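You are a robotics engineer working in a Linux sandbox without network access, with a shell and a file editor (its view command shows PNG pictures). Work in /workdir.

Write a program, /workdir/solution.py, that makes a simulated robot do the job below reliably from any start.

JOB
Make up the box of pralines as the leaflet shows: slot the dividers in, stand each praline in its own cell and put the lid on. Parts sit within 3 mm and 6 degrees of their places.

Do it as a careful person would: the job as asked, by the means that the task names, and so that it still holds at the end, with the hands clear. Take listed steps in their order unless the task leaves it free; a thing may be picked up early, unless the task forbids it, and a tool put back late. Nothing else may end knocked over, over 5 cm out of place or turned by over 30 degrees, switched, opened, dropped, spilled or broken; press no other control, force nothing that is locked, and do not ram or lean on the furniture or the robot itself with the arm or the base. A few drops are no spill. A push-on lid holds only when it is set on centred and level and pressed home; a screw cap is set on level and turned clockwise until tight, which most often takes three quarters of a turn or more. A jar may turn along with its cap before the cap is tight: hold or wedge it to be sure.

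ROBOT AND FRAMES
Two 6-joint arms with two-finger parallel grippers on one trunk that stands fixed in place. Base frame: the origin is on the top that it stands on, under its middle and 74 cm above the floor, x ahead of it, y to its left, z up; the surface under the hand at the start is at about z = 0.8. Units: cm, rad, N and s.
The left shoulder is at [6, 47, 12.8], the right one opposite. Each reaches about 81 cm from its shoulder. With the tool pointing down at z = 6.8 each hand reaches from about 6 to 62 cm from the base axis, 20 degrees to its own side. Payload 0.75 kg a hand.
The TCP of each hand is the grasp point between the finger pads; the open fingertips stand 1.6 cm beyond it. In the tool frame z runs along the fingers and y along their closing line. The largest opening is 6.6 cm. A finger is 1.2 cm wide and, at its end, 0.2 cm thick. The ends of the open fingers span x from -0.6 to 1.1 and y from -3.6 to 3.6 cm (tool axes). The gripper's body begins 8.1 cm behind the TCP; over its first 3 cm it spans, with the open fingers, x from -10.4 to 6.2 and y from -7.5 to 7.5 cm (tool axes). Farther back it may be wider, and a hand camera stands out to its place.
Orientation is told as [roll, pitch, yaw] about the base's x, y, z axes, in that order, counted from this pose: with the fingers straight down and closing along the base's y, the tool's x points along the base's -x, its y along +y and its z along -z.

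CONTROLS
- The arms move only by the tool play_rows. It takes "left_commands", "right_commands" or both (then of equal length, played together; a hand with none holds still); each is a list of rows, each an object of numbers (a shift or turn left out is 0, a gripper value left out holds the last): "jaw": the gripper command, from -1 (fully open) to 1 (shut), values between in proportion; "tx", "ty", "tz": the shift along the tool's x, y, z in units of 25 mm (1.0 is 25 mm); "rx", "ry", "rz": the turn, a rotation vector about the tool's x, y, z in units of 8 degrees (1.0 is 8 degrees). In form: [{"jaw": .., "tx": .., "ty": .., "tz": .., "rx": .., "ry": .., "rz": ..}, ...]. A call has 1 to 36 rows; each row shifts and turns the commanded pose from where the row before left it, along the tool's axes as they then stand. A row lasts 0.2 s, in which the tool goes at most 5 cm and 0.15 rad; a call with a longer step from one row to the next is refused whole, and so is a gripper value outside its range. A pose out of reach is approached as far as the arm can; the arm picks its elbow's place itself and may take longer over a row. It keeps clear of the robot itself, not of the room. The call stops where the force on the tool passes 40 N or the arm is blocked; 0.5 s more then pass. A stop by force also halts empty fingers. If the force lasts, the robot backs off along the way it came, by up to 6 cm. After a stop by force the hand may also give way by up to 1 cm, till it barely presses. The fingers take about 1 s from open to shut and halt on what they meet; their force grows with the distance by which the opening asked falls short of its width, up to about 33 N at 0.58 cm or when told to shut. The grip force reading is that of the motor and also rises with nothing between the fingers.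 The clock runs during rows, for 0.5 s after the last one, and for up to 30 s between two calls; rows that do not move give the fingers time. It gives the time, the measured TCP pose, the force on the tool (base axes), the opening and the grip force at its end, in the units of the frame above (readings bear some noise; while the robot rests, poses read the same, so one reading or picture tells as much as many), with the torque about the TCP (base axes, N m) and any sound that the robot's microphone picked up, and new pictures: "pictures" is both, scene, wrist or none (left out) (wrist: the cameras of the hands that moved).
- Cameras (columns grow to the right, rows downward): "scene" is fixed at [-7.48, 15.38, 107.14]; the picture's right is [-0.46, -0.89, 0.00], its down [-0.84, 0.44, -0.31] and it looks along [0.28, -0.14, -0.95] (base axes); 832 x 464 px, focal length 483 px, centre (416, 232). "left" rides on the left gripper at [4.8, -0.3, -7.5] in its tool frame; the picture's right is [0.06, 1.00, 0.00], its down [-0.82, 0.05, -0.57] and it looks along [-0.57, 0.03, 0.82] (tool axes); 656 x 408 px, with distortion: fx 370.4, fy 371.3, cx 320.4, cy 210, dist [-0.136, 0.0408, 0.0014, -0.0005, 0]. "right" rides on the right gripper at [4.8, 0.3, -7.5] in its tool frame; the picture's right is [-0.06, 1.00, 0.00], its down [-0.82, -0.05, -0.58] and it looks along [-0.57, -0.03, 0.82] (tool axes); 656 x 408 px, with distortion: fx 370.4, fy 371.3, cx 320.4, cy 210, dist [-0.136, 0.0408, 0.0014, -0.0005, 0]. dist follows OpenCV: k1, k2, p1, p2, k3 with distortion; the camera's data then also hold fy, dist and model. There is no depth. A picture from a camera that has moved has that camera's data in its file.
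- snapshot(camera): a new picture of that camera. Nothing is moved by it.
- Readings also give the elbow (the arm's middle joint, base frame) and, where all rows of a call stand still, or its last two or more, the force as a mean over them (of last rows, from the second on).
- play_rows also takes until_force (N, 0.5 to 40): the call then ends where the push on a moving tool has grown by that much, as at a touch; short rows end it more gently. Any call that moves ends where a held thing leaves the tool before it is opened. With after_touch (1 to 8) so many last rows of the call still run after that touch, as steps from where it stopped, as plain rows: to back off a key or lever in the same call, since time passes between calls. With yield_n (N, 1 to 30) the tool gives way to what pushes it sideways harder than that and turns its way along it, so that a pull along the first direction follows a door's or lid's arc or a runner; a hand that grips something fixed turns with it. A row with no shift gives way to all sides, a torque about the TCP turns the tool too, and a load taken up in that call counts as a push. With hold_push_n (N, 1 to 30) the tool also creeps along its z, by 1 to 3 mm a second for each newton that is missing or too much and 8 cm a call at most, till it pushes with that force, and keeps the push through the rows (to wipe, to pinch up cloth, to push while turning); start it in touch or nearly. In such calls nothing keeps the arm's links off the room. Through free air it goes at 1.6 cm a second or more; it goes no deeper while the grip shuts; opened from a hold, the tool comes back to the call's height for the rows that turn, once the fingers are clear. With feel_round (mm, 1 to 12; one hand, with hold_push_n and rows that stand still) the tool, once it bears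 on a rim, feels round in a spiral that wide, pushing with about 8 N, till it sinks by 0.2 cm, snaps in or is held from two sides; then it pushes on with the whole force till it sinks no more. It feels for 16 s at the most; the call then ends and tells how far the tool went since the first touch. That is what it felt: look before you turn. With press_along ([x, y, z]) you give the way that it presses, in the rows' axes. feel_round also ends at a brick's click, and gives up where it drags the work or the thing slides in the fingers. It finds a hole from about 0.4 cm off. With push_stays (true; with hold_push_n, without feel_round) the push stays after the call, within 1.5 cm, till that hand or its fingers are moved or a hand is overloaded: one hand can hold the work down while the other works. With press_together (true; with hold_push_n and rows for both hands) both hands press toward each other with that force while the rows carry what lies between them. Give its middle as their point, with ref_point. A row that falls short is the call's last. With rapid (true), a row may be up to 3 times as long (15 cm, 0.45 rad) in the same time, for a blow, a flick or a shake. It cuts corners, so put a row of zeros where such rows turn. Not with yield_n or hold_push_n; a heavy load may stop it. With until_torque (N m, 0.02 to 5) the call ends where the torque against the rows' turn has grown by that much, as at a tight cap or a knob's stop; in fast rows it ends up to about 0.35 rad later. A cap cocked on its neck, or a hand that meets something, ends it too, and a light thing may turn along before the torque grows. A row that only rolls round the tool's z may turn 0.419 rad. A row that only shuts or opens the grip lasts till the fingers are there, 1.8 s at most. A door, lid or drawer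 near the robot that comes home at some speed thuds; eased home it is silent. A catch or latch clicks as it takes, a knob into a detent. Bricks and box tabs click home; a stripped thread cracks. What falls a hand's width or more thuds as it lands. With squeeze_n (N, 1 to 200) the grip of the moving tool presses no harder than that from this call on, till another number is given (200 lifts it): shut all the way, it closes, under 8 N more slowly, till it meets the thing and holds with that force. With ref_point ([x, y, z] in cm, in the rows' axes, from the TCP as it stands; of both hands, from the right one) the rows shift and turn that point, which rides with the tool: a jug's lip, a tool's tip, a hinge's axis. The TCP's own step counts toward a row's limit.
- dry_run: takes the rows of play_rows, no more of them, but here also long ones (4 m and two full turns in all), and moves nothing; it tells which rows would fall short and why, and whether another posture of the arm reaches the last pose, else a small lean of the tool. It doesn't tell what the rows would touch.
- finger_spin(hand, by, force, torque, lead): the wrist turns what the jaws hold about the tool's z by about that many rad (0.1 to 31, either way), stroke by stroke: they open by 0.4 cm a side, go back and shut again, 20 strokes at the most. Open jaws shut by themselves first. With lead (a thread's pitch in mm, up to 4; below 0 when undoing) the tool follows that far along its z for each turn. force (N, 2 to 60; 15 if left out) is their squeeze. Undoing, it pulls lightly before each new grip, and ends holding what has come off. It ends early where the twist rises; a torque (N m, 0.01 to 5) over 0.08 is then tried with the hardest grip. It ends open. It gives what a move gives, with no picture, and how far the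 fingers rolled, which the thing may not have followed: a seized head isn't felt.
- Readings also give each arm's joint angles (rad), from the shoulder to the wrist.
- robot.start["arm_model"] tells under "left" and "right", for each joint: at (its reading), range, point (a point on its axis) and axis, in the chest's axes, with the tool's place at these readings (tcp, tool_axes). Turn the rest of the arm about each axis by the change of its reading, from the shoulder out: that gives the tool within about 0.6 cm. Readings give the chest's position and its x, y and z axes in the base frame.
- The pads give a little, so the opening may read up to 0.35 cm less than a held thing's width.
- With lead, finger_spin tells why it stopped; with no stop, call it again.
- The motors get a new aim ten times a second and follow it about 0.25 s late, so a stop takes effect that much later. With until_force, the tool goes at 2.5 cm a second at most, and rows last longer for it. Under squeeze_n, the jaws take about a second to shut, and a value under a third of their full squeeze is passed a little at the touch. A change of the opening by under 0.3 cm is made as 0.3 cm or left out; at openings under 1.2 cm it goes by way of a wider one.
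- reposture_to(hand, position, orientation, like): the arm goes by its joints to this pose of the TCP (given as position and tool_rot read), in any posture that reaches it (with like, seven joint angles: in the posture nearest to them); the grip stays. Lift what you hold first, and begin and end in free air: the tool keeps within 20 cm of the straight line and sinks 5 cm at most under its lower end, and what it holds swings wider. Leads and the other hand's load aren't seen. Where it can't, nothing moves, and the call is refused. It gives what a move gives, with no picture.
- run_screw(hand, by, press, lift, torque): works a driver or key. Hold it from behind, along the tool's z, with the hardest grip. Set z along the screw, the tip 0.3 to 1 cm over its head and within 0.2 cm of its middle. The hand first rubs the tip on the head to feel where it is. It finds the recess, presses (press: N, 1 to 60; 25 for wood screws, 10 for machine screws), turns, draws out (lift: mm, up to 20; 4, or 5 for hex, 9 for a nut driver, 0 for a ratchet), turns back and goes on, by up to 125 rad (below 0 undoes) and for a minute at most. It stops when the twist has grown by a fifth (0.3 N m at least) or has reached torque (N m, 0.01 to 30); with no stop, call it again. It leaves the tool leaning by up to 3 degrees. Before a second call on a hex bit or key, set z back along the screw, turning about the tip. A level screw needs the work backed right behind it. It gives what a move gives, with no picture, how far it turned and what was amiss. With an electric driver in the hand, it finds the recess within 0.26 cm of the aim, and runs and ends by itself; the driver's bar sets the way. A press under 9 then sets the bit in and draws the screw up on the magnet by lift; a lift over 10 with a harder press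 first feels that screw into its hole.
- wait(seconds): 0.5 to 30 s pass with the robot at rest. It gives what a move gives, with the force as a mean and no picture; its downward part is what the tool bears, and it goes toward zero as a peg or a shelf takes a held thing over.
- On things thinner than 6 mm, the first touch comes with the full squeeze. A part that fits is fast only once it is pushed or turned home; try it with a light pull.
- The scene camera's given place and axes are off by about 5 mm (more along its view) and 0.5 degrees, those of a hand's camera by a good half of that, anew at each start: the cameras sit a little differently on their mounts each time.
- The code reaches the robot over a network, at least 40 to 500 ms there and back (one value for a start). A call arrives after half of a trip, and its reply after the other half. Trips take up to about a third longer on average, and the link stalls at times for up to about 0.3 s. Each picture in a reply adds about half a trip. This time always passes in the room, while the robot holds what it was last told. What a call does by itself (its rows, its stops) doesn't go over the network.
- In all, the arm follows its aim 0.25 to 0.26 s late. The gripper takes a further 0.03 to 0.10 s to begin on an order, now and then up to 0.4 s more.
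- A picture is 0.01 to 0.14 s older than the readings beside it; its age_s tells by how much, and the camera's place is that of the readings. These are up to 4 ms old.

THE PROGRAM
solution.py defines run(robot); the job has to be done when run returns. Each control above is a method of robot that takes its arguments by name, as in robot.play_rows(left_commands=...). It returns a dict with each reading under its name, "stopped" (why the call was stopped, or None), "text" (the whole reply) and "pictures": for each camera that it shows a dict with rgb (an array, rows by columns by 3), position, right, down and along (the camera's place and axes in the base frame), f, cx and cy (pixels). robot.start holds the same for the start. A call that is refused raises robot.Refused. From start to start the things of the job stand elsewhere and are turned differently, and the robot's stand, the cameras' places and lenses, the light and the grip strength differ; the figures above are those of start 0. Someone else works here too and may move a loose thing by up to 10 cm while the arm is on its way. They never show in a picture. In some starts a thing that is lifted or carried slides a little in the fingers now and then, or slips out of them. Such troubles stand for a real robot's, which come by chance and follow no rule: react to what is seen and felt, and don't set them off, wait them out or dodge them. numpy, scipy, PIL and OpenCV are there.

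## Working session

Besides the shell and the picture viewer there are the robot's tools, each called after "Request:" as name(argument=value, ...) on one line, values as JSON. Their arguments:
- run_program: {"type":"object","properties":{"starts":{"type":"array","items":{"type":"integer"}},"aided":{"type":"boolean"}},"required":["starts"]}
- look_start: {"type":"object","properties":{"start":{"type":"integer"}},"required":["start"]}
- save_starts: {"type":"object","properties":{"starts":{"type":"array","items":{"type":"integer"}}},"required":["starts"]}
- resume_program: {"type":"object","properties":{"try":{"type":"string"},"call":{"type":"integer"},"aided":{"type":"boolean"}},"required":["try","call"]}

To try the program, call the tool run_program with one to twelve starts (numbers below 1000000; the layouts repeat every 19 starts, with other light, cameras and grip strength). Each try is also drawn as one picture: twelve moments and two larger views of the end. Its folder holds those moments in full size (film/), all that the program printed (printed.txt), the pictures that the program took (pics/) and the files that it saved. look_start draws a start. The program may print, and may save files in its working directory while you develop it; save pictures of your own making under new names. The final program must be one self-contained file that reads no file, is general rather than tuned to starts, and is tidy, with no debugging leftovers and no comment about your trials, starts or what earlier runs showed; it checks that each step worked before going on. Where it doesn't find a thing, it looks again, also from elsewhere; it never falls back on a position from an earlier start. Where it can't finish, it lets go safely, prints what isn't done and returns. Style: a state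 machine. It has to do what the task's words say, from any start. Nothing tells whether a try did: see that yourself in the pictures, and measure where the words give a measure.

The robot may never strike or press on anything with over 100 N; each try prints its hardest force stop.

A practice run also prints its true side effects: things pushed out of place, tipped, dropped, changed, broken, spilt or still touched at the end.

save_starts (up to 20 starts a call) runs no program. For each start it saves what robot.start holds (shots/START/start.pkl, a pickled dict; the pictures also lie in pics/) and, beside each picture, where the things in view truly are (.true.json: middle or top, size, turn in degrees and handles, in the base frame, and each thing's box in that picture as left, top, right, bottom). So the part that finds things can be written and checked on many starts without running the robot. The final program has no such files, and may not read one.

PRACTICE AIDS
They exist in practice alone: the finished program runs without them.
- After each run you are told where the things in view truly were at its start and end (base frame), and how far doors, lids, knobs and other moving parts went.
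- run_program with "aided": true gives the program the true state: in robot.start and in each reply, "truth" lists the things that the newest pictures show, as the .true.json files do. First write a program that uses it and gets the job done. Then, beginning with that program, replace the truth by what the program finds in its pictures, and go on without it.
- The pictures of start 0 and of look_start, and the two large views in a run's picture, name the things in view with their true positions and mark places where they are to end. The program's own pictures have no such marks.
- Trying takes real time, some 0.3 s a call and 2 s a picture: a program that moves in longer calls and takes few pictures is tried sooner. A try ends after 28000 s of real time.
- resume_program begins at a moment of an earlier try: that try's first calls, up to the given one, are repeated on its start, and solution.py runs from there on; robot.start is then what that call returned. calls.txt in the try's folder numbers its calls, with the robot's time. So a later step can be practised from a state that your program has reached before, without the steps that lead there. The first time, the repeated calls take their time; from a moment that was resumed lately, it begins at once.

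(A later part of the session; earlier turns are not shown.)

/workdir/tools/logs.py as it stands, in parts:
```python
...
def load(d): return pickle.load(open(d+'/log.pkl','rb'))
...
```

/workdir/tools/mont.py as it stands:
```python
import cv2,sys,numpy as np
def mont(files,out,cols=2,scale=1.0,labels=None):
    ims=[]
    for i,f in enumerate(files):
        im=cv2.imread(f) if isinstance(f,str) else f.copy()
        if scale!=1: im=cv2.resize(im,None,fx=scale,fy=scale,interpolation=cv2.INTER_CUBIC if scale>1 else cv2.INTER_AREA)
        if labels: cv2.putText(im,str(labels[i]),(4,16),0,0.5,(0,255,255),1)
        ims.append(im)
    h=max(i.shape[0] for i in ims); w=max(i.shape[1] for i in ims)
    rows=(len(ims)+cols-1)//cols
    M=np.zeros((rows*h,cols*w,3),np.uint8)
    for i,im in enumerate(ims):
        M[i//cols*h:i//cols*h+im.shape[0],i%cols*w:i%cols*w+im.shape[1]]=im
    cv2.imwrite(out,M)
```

```bash
cd /workdir && cat > tools/pm.py <<'E'
import sys,glob; sys.path.insert(0,'/workdir/tools')
from mont import mont
import cv2, numpy as np, json
d=glob.glob('/workdir/runs/'+sys.argv[1])[0]+'/pics/'; cols=int(sys.argv[2]); sc=float(sys.argv[3])
F=[glob.glob(d+'%03d_*.png'%int(n))[0] for n in sys.argv[4:]]
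for f in F: j=json.load(open(f[:-3]+'json')); print(f[len(d):],j['position'],j['along'])
mont([(255*(cv2.imread(f)/255.)**.7).astype(np.uint8)[::-1,::-1].copy() for f in F],'/workdir/v/pm.png',cols,sc,[f[len(d):-4] for f in F])
E
python tools/pm.py 060_start114006 4 0.75 314 316 318 321 328 334 345 347; grep -n snapshot runs/060_start114006/calls.txt | sed -n 86,96p | tr '\n' ';'
```

```text
314_right.png [38.13, -45.14, 16.65] [0.5857, 0.0239, -0.8102]
316_right.png [42.11, -39.42, 17.0] [0.2042, -0.5, -0.8416]
318_right.png [42.11, -51.02, 16.36] [0.2421, 0.568, -0.7866]
321_right.png [39.44, -46.39, 13.22] [0.5873, -0.0159, -0.8092]
328_right.png [16.63, 1.39, 14.56] [-0.0068, 0.5943, -0.8042]
334_left.png [4.14, 28.11, 32.49] [0.3526, -0.1856, -0.9172]
345_right.png [9.52, -29.81, 33.31] [0.073, 0.3726, -0.9251]
347_right.png [25.39, -20.66, 33.29] [0.2659, 0.2409, -0.9335]
274:274 548.3 s snapshot;276:276 554.7 s snapshot;279:279 563.0 s snapshot;285:285 579.1 s snapshot;290:290 600.1 s snapshot;292:292 603.3 s snapshot;294:294 606.2 s snapshot;296:296 609.2 s snapshot;298:298 613.5 s snapshot;301:301 623.1 s snapshot;303:303 626.1 s snapshot;
```

View /workdir/v/pm.png

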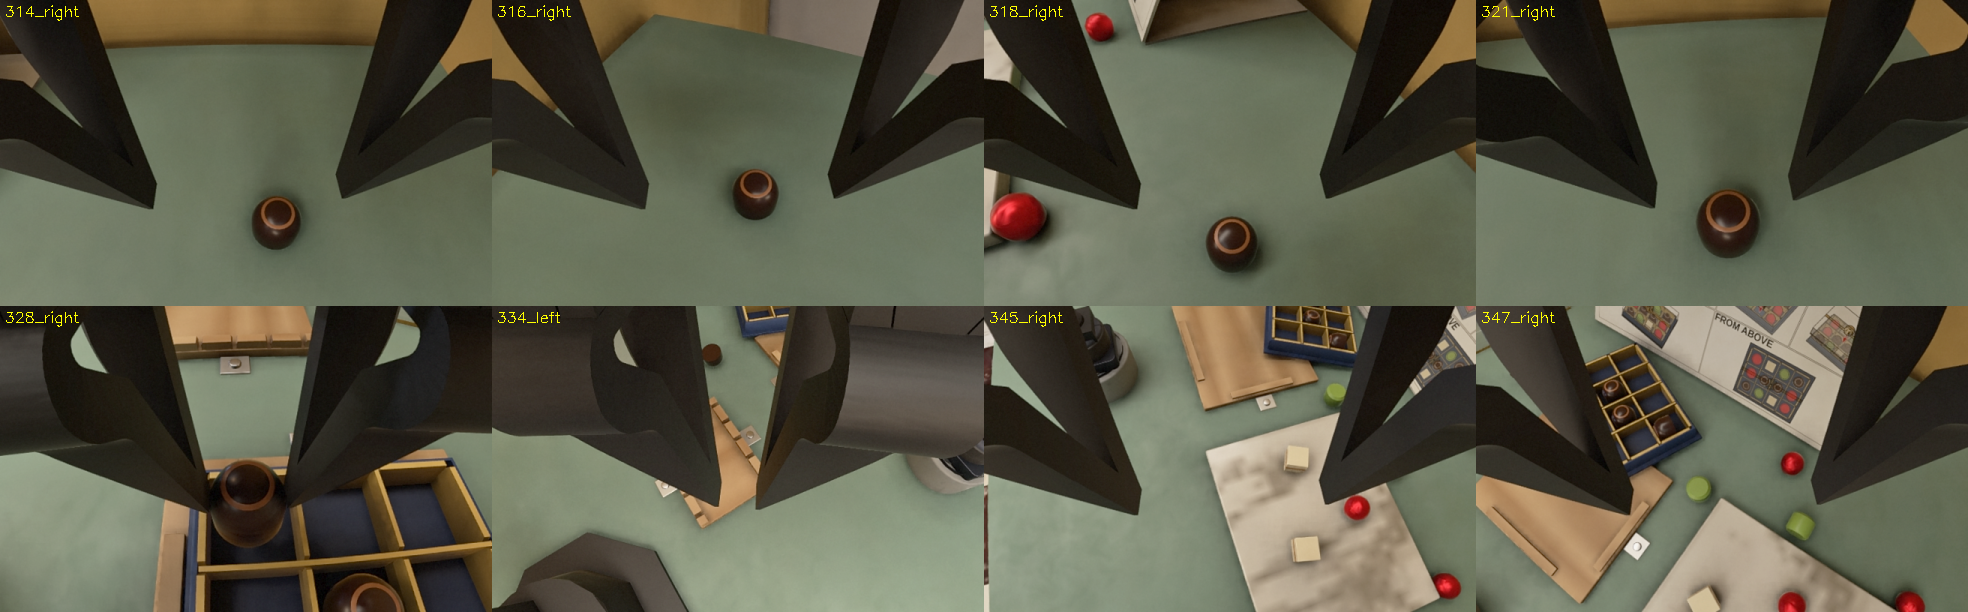

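```bash
cd /workdir && sed -n 283,291p runs/060_start114006/calls.txt | tr '\n' ';'; cat > solution.py <<'E'
def run(robot):
    def tell(tag, r):
        print(tag, r["right_position"], r["right_opening"], r["right_grip_force"], r["right_wrist_force"], r.get("stopped"))
        s = robot.snapshot(camera="right")
        print("   ", [(t["name"][:5], t["centre"], t["tilt"]) for t in s["truth"] if t["name"][:4] in ("long", "dark")])
    tell("at the stop", robot.start)
    tell("opened wide", robot.play_rows(right_commands=[{"jaw": -1}]))
    tell("raised", robot.play_rows(right_commands=[{"tz": -0.5}] * 4))
E
```

```text
283 577.2 s play_rows;284 579.0 s play_rows;285 579.1 s snapshot;286 582.1 s play_rows;287 587.7 s play_rows;288 594.0 s play_rows;289 600.0 s play_rows;290 600.1 s snapshot;291 603.2 s play_rows;
```

Request:
resume_program(try="060_start114006", call=286, aided=true)

```text
start 114006: the program ran to its end; ended at 590 s after 5 calls; force stops 0; side effects: none; picture: runs/061_start114006/film.png
truly, at the start (base frame, cm): long divider middle [10.9, 26.0, 1.7], turned -90.0 degrees; long divider middle [13.7, 26.0, 1.7], turned -90.0 degrees; short divider middle [16.5, 26.0, 1.7], turned -90.0 degrees; short divider middle [19.3, 26.0, 1.7], turned -90.0 degrees; short divider middle [22.1, 26.0, 1.7], turned -90.0 degrees; dark praline middle [35.9, 2.3, 1.2], turned -173.0 degrees; dark praline middle [2.4, -22.4, 1.2], turned 40.0 degrees; dark praline middle [7.4, -10.9, 1.2], turned -153.0 degrees; dark praline middle [17.4, -15.1, 1.4], turned 0.0 degrees; cherry praline middle [32.4, -40.7, 1.3], turned -16.0 degrees; cherry praline middle [39.3, -21.3, 1.3], turned 105.0 degrees; cherry praline middle [25.4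, -28.9, 2.7], turned 44.0 degrees; pistachio praline middle [30.3, -13.8, 1.2], turned 119.0 degrees; pistachio praline middle [33.3, -25.8, 1.4], turned 90.0 degrees; layered praline middle [17.9, -31.1, 2.6], turned 165.0 degrees; layered praline middle [20.8, -21.3, 2.6], turned 154.0 degrees
truly, at the end (base frame, cm): long divider middle [22.3, 0.1, 2.5], turned -86.0 degrees; long divider middle [18.3, -0.2, 2.5], turned -86.0 degrees; short divider middle [20.3, -0.1, 2.5], turned 4.0 degrees; short divider middle [20.0, 3.9, 2.5], turned 4.0 degrees; dark praline middle [24.8, -5.9, 2.7], turned 171.0 degrees; dark praline middle [20.6, 1.9, 2.7], turned -3.0 degrees; dark praline middle [20.8, -2.1, 2.7], turned -147.0 degrees; dark praline middle [16.1, 5.8, 2.7], turned 107.0 degrees; cherry praline middle [24.3, -47.8, 1.3], turned 55.0 degrees; cherry praline middle [32.4, -40.7, 1.3], turned -16.0 degrees; cherry praline middle [39.3, -21.3, 1.3], turned 105.0 degrees; pistachio praline middle [30.3, -13.8, 1.2], turned 119.0 degrees; pistachio praline middle [33.3, -25.8, 1.4], turned 90.0 degrees; layered praline middle [20.8, -21.3, 2.6], turned 154.0 degrees; clear box lid middle [37.3, 32.6, 2.7], turned 155.0 degrees; blue praline box middle [20.3, -0.1, 2.3], turned -86.0 degrees
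at the stop [16.92, 6.23, 4.9] 2.4 2.7 [-4.4, -13.7, -2.6] stopped in row 8 (right hand): the held thing left the tool; the commanded pose is now the measured one
    [('long ', [23.1, -0.1, 2.1], 0), ('long ', [19.1, -0.1, 2.1], 0), ('dark ', [25.3, -6.1, 2.4], 0), ('dark ', [21.2, 2.0, 2.4], 0), ('dark ', [21.1, -2.0, 2.4], 0), ('dark ', [17.2, 6.0, 2.5], 0)]
opened wide [16.75, 6.39, 4.86] 3.57 0.0 [2.7, 15.3, 5.2] None
    [('long ', [23.1, 0.0, 2.1], 0), ('long ', [19.1, 0.0, 2.1], 4), ('dark ', [25.2, -6.1, 2.4], 0), ('dark ', [21.2, 2.0, 2.4], 0), ('dark ', [21.1, -1.9, 2.4], 0), ('dark ', [17.2, 6.1, 2.3], 0)]
raised [17.15, 5.98, 8.2] 4.86 1.1 [1.3, 4.6, -5.9] None
    [('long ', [22.3, 0.1, 2.5], 0), ('long ', [18.3, -0.2, 2.5], 0), ('dark ', [24.8, -5.9, 2.7], 0), ('dark ', [20.6, 1.9, 2.7], 0), ('dark ', [20.8, -2.1, 2.7], 0), ('dark ', [16.1, 5.8, 2.7], 0)]
```

```bash
cd /workdir && cp solution_060.py solution.py; ls runs/060_start114017/pics | grep png | sed 's/.png//; s/_right/r/; s/_left/l/' | tr '\n' ' ' | cut -c1-200; echo; ls runs/060_start114017/pics | grep png | sed 's/.png//; s/_right/r/; s/_left/l/' | tail -105 | tr '\n' ' '; cat src/60_room.py
```

```text
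000l 000r 000_scene 002l 005l 008r 011r 013_scene 015r 018r 020r 023r 025r 029l 032l 034l 037l 040l 042l 045l 047l 050l 054r 056r 059r 061r 064r 066r 071l 073l 078l 086l 087r 096r 098r 103l 110l 111r 

588r 592r 597r 605r 607r 609r 612r 614r 616r 619r 625r 633r 635r 637r 640r 642r 644r 647r 649r 652r 655l 657l 659l 661l 663l 666r 668r 670r 672r 674r 676r 679l 681l 684l 686l 688l 691r 693r 695r 697r 699r 701r 704l 706l 708l 710l 712l 715r 717r 720r 722r 724r 726r 729l 731l 733l 735l 737l 740r 742r 744r 746r 748r 750r 753l 755l 758l 760l 762l 765r 767r 769r 771r 773r 775r 778l 780l 782l 784l 786l 789r 791r 793r 795r 797r 800r 803l 805l 807l 809l 811l 814r 816r 818r 820r 822r 824r 828l 830l 832l 835l 842l 851l 853l 855l # ---------------------------------------------------------------- keeping clear

HAND_BODY = np.array([*product(np.linspace(-10.4, 6.2, 6), np.linspace(-7.5, 7.5, 5), (-8.1, -11.1)),
                      *product((-5, 0, 5), (-5, 0, 5), (-15, -19, -23)),
                      *product((-2.9, 1.8), (-6.5, 0, 6.5), (-5.5,)), (6.5, 0, -6.0)])
HAND = np.r_[HAND_BODY, [(0, y, z) for y in (-2, 2) for z in (-2.5, 1.5)]]
FINGER_END = np.array([(x, y, 1.55 - back) for back in (0, 0.15, 0.3, 0.5, 0.75, 1, 1.5, 2.2, 3)
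                       for x in (-0.38 - 0.3 * back, 0.22, 0.8 + 0.19 * back) for y in (0, 0.2 + 0.44 * back)])
TIPS = shift(0.22, 0, 1.55)  # the middle of the fingertips in the tool's frame
LEAFLET_LEAN, LEAFLET_WIDTH = np.radians(33), 41
POSTS = np.array([(0, 0, TRUNK_RADIUS), (6, 47, 6.5), (6, -47, 6.5)])  # x, y and radius of trunk and arms' feet


def finger_points(opening):
    """Points that the ends of both fingers pass as they close on a praline, in the tool's frame."""
    halves = np.arange(opening / 2, 0.7, -0.17)
    return np.concatenate([(FINGER_END + [0, half, 0]) * [1, side, 1] for half in halves for side in (1, -1)])


def gap_between_hands(one, other):
    return np.linalg.norm(apply(one, HAND)[:, None] - apply(other, HAND), axis=2).min()


def gaps_to_posts(points):
    return (np.linalg.norm(points[:, None, :2] - POSTS[:, :2], axis=2) - POSTS[:, 2]).min(1)


def on_map(chart, places):
    return sample(chart, ((np.asarray(places)[..., :2] - MAP[0, 0, :2]) / MAP_STEP)[..., ::-1])


def distances_to(mask):
    return MAP_STEP * cv2.distanceTransform((~mask).astype(np.uint8), cv2.DIST_L2, 5)


def distinct(things):
    """The things without those that lie where an earlier one does."""
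    kept = []
    for thing in things:
        if all(distance(thing.place, other.place) > 2.2 for other in kept):
            kept.append(thing)
    return kept


def surest(things):
    return distinct(sorted(things, key=lambda thing: -thing.merit))


class Room:
    """The table as seen in a set of pictures: where it is bare, and where the slab, the leaflet and the wall are."""

    def __init__(self, pictures, box):
        self.box, self.bow = box, None
        self.mishaps = []  # the poses that a tool has failed to get to, or to take a thing in
        views = [(picture.arm, *picture.from_above(0.7)) for picture in pictures]
        bare, known = np.zeros((2, *MAP.shape[:2]), bool)
        for arm, rgb, seen in views:
            same_camera = np.concatenate([np.log(own[mask] + 4) for owner, own, mask in views if owner is arm])
            usual = min(np.median(same_camera @ [1, -1, 0]), -0.06)
            logs = cv2.GaussianBlur(np.log(rgb + 4), (0, 0), 0.8)
            redness, yellowness = logs @ [1, -1, 0], logs @ [0, 1, -1]
            bare |= seen & (redness < usual + 0.05) & (yellowness < 0.5) & (yellowness > 0)
            known |= seen
        bulky = cv2.morphologyEx((known & ~bare).astype(np.uint8), cv2.MORPH_OPEN, np.ones((17, 17), np.uint8)) > 0
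        self.gaps = distances_to(bulky) - distances_to(~bulky)
        self.elbow_room = distances_to(bulky | ~known)
        self.far_end = MAP[bare.sum(1) > 60, 0, 0].max()
        self.leaflet = self.find_leaflet()
        self.debug = bare, known, bulky  #D

    def find_leaflet(self):
        """The pose of the middle of the leaflet's foot, from the strip of table that it covers behind the box."""
        probes = lattice((2, 1), (LEAFLET_WIDTH / 2 + 2, 1), (0, 1)) + [0.5, 0.5, 0]
        weights = np.where((probes[:, 0] > 0) & (np.abs(probes[:, 1]) < LEAFLET_WIDTH / 2), 1, -1)
        places = lattice((10, 0.7), (16, 1), (0.28, 0.04)) + [24, 0, 0]
        trials = np.array([self.box @ on_table(*place) for place in places])
        covered = on_map(self.gaps, probes @ trials[:, :3, :3].swapaxes(1, 2) + trials[:, None, :3, 3]) < 0
        return trials[(covered @ weights).argmax()]

    def is_open(self, place):
        """Whether a loose thing may stand at a place, rather than it being part of the leaflet or of the wall."""
        x, y, _ = apply(invert(self.leaflet), place)
        return (x < -0.5 or abs(y) > LEAFLET_WIDTH / 2 + 1) and place[0] < self.far_end

    def at_box(self, place):
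        """Whether a place is over the box or its holder."""
        return (np.abs(apply(invert(self.box), place))[:2] < (9.2, 11.2)).all()

    def is_free(self, points, margin):
        """Whether points keep off the leaflet, the wall and the robot's posts."""
        x, y, z = apply(invert(self.leaflet), points).T
        in_front = z * np.sin(LEAFLET_LEAN) - x * np.cos(LEAFLET_LEAN)
        by_leaflet = (in_front < margin) & (np.abs(y) < LEAFLET_WIDTH / 2 + margin) & (z < 26)
        return not by_leaflet.any() and min(gaps_to_posts(points).min(), self.far_end - points[:, 0].max()) > margin

    def is_clear(self, tool, margin=1.3):
        """Whether a hand keeps clear of the table, of bulky things and of all that stands up from it."""
        body = apply(tool, HAND_BODY)
        too_low = body[:, 2] < margin + RIM * (on_map(self.gaps, body) < 2.5)
        return not too_low.any() and self.is_free(np.r_[body, apply(tool, [(0, -4, 1.6), (0, 4, 1.6)])], margin)

    def mishaps_near(self, tool):
        return sum(np.exp(-np.sum((difference(tool, pose) / np.repeat([2, 0.4], 3)) ** 2)) for pose in self.mishaps)

    def make_way(self, tool, load):
        """A pose on a hand's way, raised over the lid and drawn inward until the hand and its load are clear."""
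        if self.bow is not None and distance(tool[:3, 3], self.bow) < 14:
            tool = shift(z=max(0, 11 - tool[2, 3])) @ tool
        for _ in range(20):
            if self.is_clear(tool, 1.0) and (not len(load) or self.is_free(apply(tool, load), 3.0)):
                break
            tool = shift(0.6 * np.sign(self.box[0, 3] - tool[0, 3]), 0, 0.2) @ tool
        return tool

    def finger_room(self, tool, opening, others=()):
        """The least gap between the open hand and the table, the slab, the box and other pralines."""
        points = apply(tool, finger_points(opening))
        x, y, z = apply(invert(self.box), points).T
        to_walls = np.minimum(np.abs(wrap(x - PITCH / 2, PITCH)), np.abs(wrap(y, PITCH))) - 0.11
        gap = np.min([points[:, 2], np.maximum(on_map(self.gaps, points), points[:, 2] - SLAB),
                      np.max([to_walls, z - RIM, np.abs(x) - 6.6, np.abs(y) - 8.6], 0)])
        for part, radius in ((points, 1.6), (apply(tool, HAND_BODY), 3.0)) if others else ():
            gap = min(gap, np.linalg.norm(part[:, None] - [other.place for other in others], axis=2).min() - radius)
        return gap

    def least_rise(self, tool, opening):
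        """How much a tool has to be raised for its fingers to fit."""
        return next((z for z in np.arange(0, 2, 0.05) if self.finger_room(shift(z=z) @ tool, opening) > 0.02), 2)

    def free_places(self, things):
        """Places on the bare table well in front of the robot, and how far each is from the nearest thing."""
        places = MAP[::6, ::6].reshape(-1, 3)
        places = places[(places[:, 0] > 3) & (gaps_to_posts(places) > 14.5)]
        room = on_map(self.elbow_room, places)
        for thing in things:
            radius = 11.5 if thing.kind is LID else 1.5
            room = np.minimum(room, np.linalg.norm((places - thing.place)[:, :2], axis=1) - radius)
        return places[room > 2.7], room[room > 2.7]

    def is_empty(self, cell, pictures):
        """Whether the blue floor of a cell shows in most places that its walls do not hide."""
        floor, blue = apply(self.box, lattice((1.5, 0.25), (1.5, 0.25), (0, 1)) + [*cell, FLOOR]), [True]
        for picture in pictures:
            pixels = picture.pixels(floor[shows_over_walls(picture, floor)])
            blue += list(sample(picture.rgb @ [-1, 0, 1], pixels[sample(picture.clear, pixels) > 0.5]) > 0)
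        return np.mean(blue) > 0.5

    def guesses(self, thing):
        """The places along the ray on which a thing was seen at which it could rest."""
        floors = [0, SLAB, 2.3, 3.2] if self.at_box(thing.place) else [0, SLAB]
        return [thing.on_ray(floor + thing.kind.seat_height - FLOOR) for floor in floors]

    def is_loose(self, blob, picture, seated):
        """Whether a blob may be a loose thing. Pralines at the box count only in pictures that are anchored to it."""
        if blob.kind is LID or not self.at_box(blob.place):
            return self.is_open(blob.place)
        return picture.box is not None and all(
            distance(blob.on_ray(RIM), thing.place) > 1.3 for thing in seated if thing.kind is blob.kind)

    def spot(self, pictures, seated=()):
        """The lid and the pralines, but for those seated in their cells, as they show in pictures; the surest first."""
        found = []
        for picture in pictures:
            blobs = spot_blobs(picture, PRALINES, 1.9) + spot_blobs(picture, [LID], LID_HEIGHT + 1.15)
            for blob in (blob for blob in blobs if self.is_loose(blob, picture, seated)):
                pose, score = fit_from_afar(picture, blob, self.guesses(blob))
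                if blob.merit * score > 5:
                    found.append(Thing(blob.kind, pose, blob.merit * score, blob.ray))
        return surest(found)
```

```bash
cd /workdir && python tools/pm.py 060_start114017 3 1.0 45 47 659 661 807 809; cat src/35_pralines.py
```

```text
045_left.png [33.85, 21.83, 32.77] [0.3981, -0.042, -0.9164]
047_left.png [32.21, 39.59, 33.13] [0.3908, -0.0114, -0.9205]
659_left.png [35.72, 27.31, 33.22] [0.349, -0.1574, -0.9238]
661_left.png [33.75, 44.84, 33.4] [0.3443, -0.129, -0.93]
807_left.png [36.16, 21.74, 33.14] [0.3357, -0.1955, -0.9215]
809_left.png [34.69, 39.92, 33.39] [0.3202, -0.1771, -0.9307]
# ---------------------------------------------------------------- pralines

SLAB = 1.4  # the height of the marble slab
UPRIGHT = 0.12  # the largest tilt that counts as standing


class Body:
    """A convex body from a profile of (radius, height, whether that ring shows as a line), its origin half way up.

    lines are further edges that show from above. Steps in tone under faint count for little.
    Red foil mirrors its surroundings at its rim; there its true outline shows as a small step in red.
    """

    def __init__(self, sides, profile, faint, lines=(), foil=False):
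        radii, heights, marked = np.array(profile, float).T
        self.radius, self.height, self.faint, self.foil = radii.max(), heights.max(), faint, foil
        angles = 2 * np.pi * (np.arange(sides) + 0.5) / sides
        ring = np.c_[np.cos(angles), np.sin(angles), np.zeros(sides)] / np.cos(np.pi / sides)
        corners = radii[:, None, None] * ring + (heights - self.height / 2)[:, None, None] * UP
        around, upward = np.roll(corners, -1, 1) - corners, np.diff(corners, axis=0)
        walls = unit(np.cross(around[:-1], upward))
        faces = np.concatenate([np.tile(-UP, (1, sides, 1)), walls, np.tile(UP, (1, sides, 1))])
        edges = [(corners[i, j], around[i, j], faces[i, j], faces[i + 1, j], marked[i])
                 for i, j in np.ndindex(around.shape[:2])]
        edges += [(corners[i, j], upward[i, j], walls[i, j], walls[i, j - 1], 0)
                  for i, j in np.ndindex(upward.shape[:2])]
        edges += [(start, end - start, UP, UP, 1) for start, end in np.array(lines)]
        pieces = []
        for start, along, *rest in edges:
            count = max(1, round(np.linalg.norm(along) / 0.25))
            pieces += [(start + along * (k + 0.5) / count, along / count, *rest) for k in range(count)]
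        self.points, self.steps, self.one_face, self.other_face, self.marked = map(np.array, zip(*pieces))
        self.corners = corners.reshape(-1, 3)

    def rest_height(self, pose):
        """How high the middle is over the lowest point."""
        return -(self.corners @ pose[2, :3]).min()

    def width(self, pose, direction):
        return np.ptp(self.corners @ (direction @ pose[:3, :3]))

    def visible(self, poses, eye):
        """For many poses: the indices of the pose and of each piece of edge that shows from a place."""
        eyes = np.einsum("nij,ni->nj", poses[:, :3, :3], eye - poses[:, :3, 3])
        one, other = (eyes @ face.T > (face * self.points).sum(1) for face in (self.one_face, self.other_face))
        return np.nonzero((one != other) | (one & (self.marked > 0)))


@dataclass(eq=False)
class Kind:
    """A kind of loose thing. It stands out by contrast or more in the blend mix of log red, green and blue,
    and colours bounds its log ratios of red to green and of green to blue."""
    name: str
    body: Body
    grip_height: float
    mix: tuple
    contrast: float
    colours: tuple
    least_merit: float = 3.0
    squeeze: float = 2.5

    @property
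    def seat_height(self):
        """How high its middle is when it is in its place."""
        return FLOOR + self.body.height / 2 + LID_HEIGHT * (self is LID)

    def has_colour(self, logs):
        ratios, (low, high) = -np.diff(logs, axis=-1), np.transpose(self.colours)
        return ((ratios > low) & (ratios < high)).all(-1)


DARK = Kind(
    "dark praline",
    Body(32, [(1.39, 0, 1), (1.38, 1.25, 0), (1.18, 1.79, 0), (0.92, 2.09, 1), (0.73, 2.18, 1), (0.46, 2.27, 0)], 0.3),
    grip_height=1.05, mix=(1, -1.7, 0), contrast=0.3, colours=((0.08, 0.95), (-0.25, 0.7)))
CHERRY = Kind(
    "cherry praline",
    Body(32, [(1.0, 0, 1), (1.4, 0.51, 0), (1.4, 1.58, 0), (0.99, 2.2, 0), (0.33, 2.49, 0)], 0.7, foil=True),
    grip_height=1.1, mix=(1, -1, 0), contrast=0.6, colours=((1.1, 4), (-0.6, 0.4)), least_merit=1.8)
PISTACHIO = Kind(
    "pistachio praline",
    Body(32, [(1.17, 0, 1), (1.38, 0.27, 0), (1.38, 1.96, 1), (1.09, 2.25, 1)], 0.2),
    grip_height=1.4, mix=(-1, 2, -1), contrast=0.2, colours=((-0.4, 0), (0.5, 1.6)))
LAYERED = Kind(
    "layered praline",
    Body(4, [(1.17, 0, 1), (1.17, 0.85, 1), (1.17, 1.43, 1), (1.17, 2.28, 1)], 0.25),
    grip_height=1.3, mix=(0.3, 1, -1.02), contrast=0.05, colours=((0, 0.3), (0.13, 0.52)))
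PRALINES = [DARK, CHERRY, PISTACHIO, LAYERED]  # in the leaflet's order
ROUND = PRALINES[:3]
PATTERN = {(PITCH * (1 - row), PITCH * (1.5 - column)): kind
           for row, kinds in enumerate([(CHERRY, LAYERED, PISTACHIO, DARK),
                                        (CHERRY, DARK, DARK, CHERRY),
                                        (DARK, PISTACHIO, LAYERED, CHERRY)]) for column, kind in enumerate(kinds)}

ON_TOP = (0, 0)  # the cell of the lid
LID_HEIGHT = 3.15
LID_OUTLINE = np.concatenate([lattice((9.3, 3.1), (7.3, 3.65), (0, 1)) - z * UP for z in (1.1, 1.1 + LID_HEIGHT)])
RIBBON = [[(2.2 * end, side, -1.135), (9 * end, side, -1.135)] for end in (1, -1) for side in (0.39, -0.39)]
RIBBON += [[(9 * end, -0.39, -1.135), (9 * end, 0.39, -1.135)] for end in (1, -1)]
LID = Kind(
    "lid",
    Body(24, [(1.08, 0, 0), (1.52, 0.72, 0), (1.58, 1.3, 0), (1.43, 1.75, 0), (1.02, 2.27, 0)], 0.5, RIBBON),
    grip_height=0.55, mix=(0.5, 0.5, -1), contrast=0.25, colours=((0.05, 0.7), (0.55, 2)), least_merit=4.0, squeeze=9.0)


@dataclass(eq=False)
class Thing:
    """A praline, or the lid by its bow, with the pose of its middle and how sure the sighting is."""
    kind: Kind
    pose: np.ndarray
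    merit: float = 0.0
    ray: tuple = (0, 0, -1)

    @property
    def place(self):
        return self.pose[:3, 3]

    def on_ray(self, height):
        """The place at a height on the ray along which it was seen."""
        return self.place + np.array(self.ray) * (height - self.place[2]) / min(self.ray[2], -0.2)

    def colour_share(self, pictures):
        """How much of its middle has the colour of its kind."""
        middle = self.place + lattice((0.6, 0.3), (0.6, 0.3), (0, 1))[None]
        colours = [cv2.remap(picture.rgb, picture.pixels(middle).astype(np.float32), None, cv2.INTER_LINEAR)
                   for picture in pictures]
        return self.kind.has_colour(np.log(np.array(colours) + 4)).mean()


def spot_blobs(picture, kinds, height):
    """The things that show as blobs of about 3 cm in their kind's colour, as if they were at a height."""
    rgb, seen = picture.from_above(height)
    logs = np.log(rgb + 4)
    middles = cv2.GaussianBlur(logs, (0, 0), 0.45 / MAP_STEP)
    seen = cv2.erode(seen.astype(np.uint8), np.ones((3, 3), np.uint8)) > 0
    ring = [np.round(2.4 / MAP_STEP * np.array([np.cos(a), np.sin(a)])).astype(int) for a in np.arange(10) * np.pi / 5]
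    foil = cv2.dilate(CHERRY.has_colour(middles).astype(np.uint8), np.ones((5, 5), np.uint8)) > 0
    blobs = []
    for kind in kinds:
        blend = logs @ np.float32(kind.mix)
        if kind is DARK:  # foil would outshine a dark praline that lies against it
            blend[foil] = np.median(blend[seen])
        outer = np.where(seen, cv2.GaussianBlur(blend, (0, 0), 0.45 / MAP_STEP), 99)
        inner = np.where(seen, cv2.GaussianBlur(blend, (0, 0), 0.75 / MAP_STEP), np.float32(-99))
        peaks = inner == cv2.dilate(inner, np.ones((9, 9), np.uint8))
        for peak in np.argwhere(peaks & seen & kind.has_colour(middles)):
            around = np.sort(outer[tuple(np.clip(peak + ring, 0, np.array(seen.shape) - 1).T)])
            strength = (inner[tuple(peak)] - around[-4]) / kind.contrast
            if strength > 1:
                place = MAP[tuple(peak)] + height * UP
                blobs.append(Thing(kind, shift(*place), strength, unit(place - picture.pose[:3, 3])))
    return blobs


def colour_steps(picture, pixels, normals, reach, body):
    """The offset of the nearest clear step in colour along each normal, and how clear it is (0 to 1)."""
    steps = np.arange(-reach - 2, reach + 2.1, dtype=np.float32)
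    where = pixels.astype(np.float32)[:, None] + steps[:, None] * normals.astype(np.float32)[:, None]
    profile = np.concatenate([cv2.remap(picture.tones, part, None, cv2.INTER_LINEAR, borderMode=cv2.BORDER_REPLICATE)
                              for part in np.array_split(where, len(where) // 30000 + 1)])
    change = profile[:, 2:] - profile[:, :-2]
    if body.foil and reach < 6:
        change *= 0.07 * (profile[:, 2:] + profile[:, :-2])
        change[..., 0] *= np.interp(profile[:, 1:-1, 1] / profile[:, 1:-1, 0], (0.5, 0.65), (0.4, 4.5))
    rise = np.sqrt(np.einsum("nsc,nsc->ns", change, change))
    before, peak, after = rise[:, :-2], rise[:, 1:-1], rise[:, 2:]
    clarity = (peak >= after) * (peak > before) * np.maximum(peak - 0.35 * body.faint, 0) / (peak + 0.7 * body.faint)
    best = np.arange(len(pixels)), (clarity * np.exp(-0.5 * (steps[2:-2] / reach) ** 2)).argmax(1)
    vertex = 0.5 * (before[best] - after[best]) / np.minimum(before[best] - 2 * peak[best] + after[best], -1e-6)
    return steps[2:-2][best[1]] + np.clip(vertex, -0.5, 0.5), clarity[best]


def shows_over_walls(picture, places):
    """Whether places are not hidden by the walls of the cells."""
    if picture.box is None:
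        return True
    points, eye = (apply(invert(picture.box), part) for part in (places, picture.pose[:3, 3]))
    to_rim = (eye - points) * (RIM - points[:, 2:]) / (eye[2] - points[:, 2:])
    in_cell = wrap(points[:, :2] - [0, PITCH / 2], PITCH) + to_rim[:, :2]
    return (points[:, 2] > RIM) | (np.abs(points[:, :2]) > (6, 8)).any(1) | (np.abs(in_cell) < PITCH / 2 - 0.2).all(1)


def by_trial(trials, parts):
    """Rows of values sorted into one line for each trial, filled up with zeros."""
    tables = []
    for trial, part in zip(trials, parts):
        column = np.arange(len(trial)) - np.searchsorted(trial, trial)
        tables.append(np.zeros((trial[-1] + 1, column.max() + 1) + part.shape[1:]))
        tables[-1][trial, column] = part
    return np.concatenate(tables, 1)


def fit_body(pictures, body, poses, leeway, reaches=(8, 8, 6, 4, 3, 2)):
    """Fit many trial poses at once, each within a leeway along and about the base's axes; give poses and scores."""
    poses, count = np.array(poses), len(pictures)
    prior = np.diag(np.r_[leeway, np.full(3 * count, 0.07)] ** -2)
    moved = np.zeros((len(poses), len(prior)))
    for reach in reaches:
        trials, views = [], []
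        for k, picture in enumerate(pictures):
            camera, own = picture.pose, slice(6 + 3 * k, 9 + 3 * k)
            trial, piece = body.visible(poses, camera[:3, 3])
            turns = poses[trial, :3, :3]
            arms, steps = (np.einsum("nij,nj->ni", turns, part[piece]) for part in (body.points, body.steps))
            rays = arms + poses[trial, :3, 3] + moved[trial, own] - camera[:3, 3]
            seen = rays @ camera[:3, :3]
            pixels, normals = picture.edge_normals(seen, steps @ camera[:3, :3])
            across = np.cross(unit(rays), steps)
            jacobian = np.zeros((len(trial), len(prior)))
            jacobian[:, :3] = jacobian[:, own] = unit(across) * picture.focal[0] / seen[:, 2:]
            jacobian[:, 3:6] = np.cross(arms, jacobian[:, :3])
            length = np.linalg.norm(across, axis=1) * sample(picture.clear, pixels)
            length *= shows_over_walls(picture, arms + poses[trial, :3, 3])
            trials.append(trial)
            views.append((jacobian, length, *colour_steps(picture, pixels, normals, reach, body)))
        jacobian, length, misses, clarity = (by_trial(trials, parts) for parts in zip(*views))
        left = misses
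        for _ in range(2):
            weights = 4 * length * clarity / (1 + (left / (0.35 * reach)) ** 2)
            weighted = (jacobian * weights[..., None]).swapaxes(1, 2)
            pull = weighted @ misses[..., None] - (moved @ prior)[..., None]
            change = np.linalg.solve(weighted @ jacobian + prior, pull)
            left = misses - (jacobian @ change)[..., 0]
        moved += change[..., 0]
        poses[:, :3, :3] = Rotation.from_rotvec(change[:, 3:6, 0]).as_matrix() @ poses[:, :3, :3]
        poses[:, :3, 3] += change[:, :3, 0]
    return poses, (length * (clarity * np.exp(-0.5 * (left / 0.9) ** 2) - 0.3)).sum(1) / count


def tilt_of(pose):
    return np.arccos(np.clip(pose[..., 2, 2], -1, 1))


def attitudes(kind, rough=False):
    """Turns that cover the ways in which a kind may lie."""
    if kind is LID:
        tilts = (0,) if rough else (0, 0.15, -0.15)
        turns = [(k * np.pi / 36, tilt) for tilt in tilts for k in range(0, 36, 1 + rough)]
    elif kind in ROUND:
        turns = [(2.4 * k, np.arccos(1 - k / 60)) for k in range(0, 121, 12 if rough else 1)]
    else:
        turns = [(k * np.pi / 22, tilt) for tilt, yaws in ((0, 11), (np.pi / 2, 22)) for k in range(yaws)][::1 + rough]
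    return np.array([turn(z=yaw) @ turn(y=tilt) for yaw, tilt in turns])


def stood_up(pose):
    return shift(*pose[:3, 3]) @ turn(z=bearing(pose[:3, 1]) - np.pi / 2)


def fit_from_afar(picture, blob, places):
    """The pose near one of some places that best fits the outline of a blob, stood upright, and its score."""
    starts = np.concatenate([shift(*place) @ attitudes(blob.kind, blob.kind is not LID) for place in places])
    reach = round(170 / np.linalg.norm(blob.place - picture.pose[:3, 3]))
    reaches = [max(2, int(reach * share)) for share in (1, 1, 0.7, 0.45, 0.3)]
    poses, scores = fit_body([picture], blob.kind.body, starts, (0.5, 0.5, 0.1, 0.15, 0.15, 0.15), reaches)
    return stood_up(poses[scores.argmax()]), scores.max()


def search_body(pictures, kind, places):
    """The thing of a kind that lies near one of some places; in doubt it stands upright."""
    body, turns, rough, leeway = kind.body, attitudes(kind), attitudes(kind, True), (1, 1, 0.25, 0.06, 0.06, 0.1)
    starts = []
    for place in places:
        trials = [shift(*(place + offset)) @ rough for offset in lattice((0.45, 0.45), (0.45, 0.45), (0, 1))]
        poses, scores = fit_body(pictures, body, np.concatenate(trials), leeway)
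        starts += [poses[np.argsort(-scores)[:10]], shift(*poses[scores.argmax(), :3, 3]) @ turns]
    poses, scores = fit_body(pictures, body, np.concatenate(starts), leeway)
    best = poses[np.argsort(-scores)[:5]]
    upright, free = (refine_body(pictures, kind, group, (1, 1, 0.2, lean, lean, 0.1))
                     for group, lean in (([stood_up(pose) for pose in best], 0.002), (best, 0.06)))
    STATE["rival"] = upright.merit, free.merit, np.degrees(tilt_of(free.pose))  #D
    tilted = tilt_of(free.pose) > (0.07 if kind is LID else UPRIGHT)
    return free if tilted and free.merit > 1.08 * upright.merit + 0.3 else upright


def refine_body(pictures, kind, poses, leeway, span=0.15):
    """The best fit from a few poses, each tried with shifts of up to span along the axes in which it is free."""
    shifts = [shift(*offset) for offset in lattice(*((span * (free > 0.2), 0.15) for free in leeway[:3]))]
    starts = [step @ pose for pose in poses for step in shifts]
    poses, scores = fit_body(pictures, kind.body, starts, leeway, (6, 5, 4, 3, 2))
    return Thing(kind, poses[scores.argmax()], scores.max())
```

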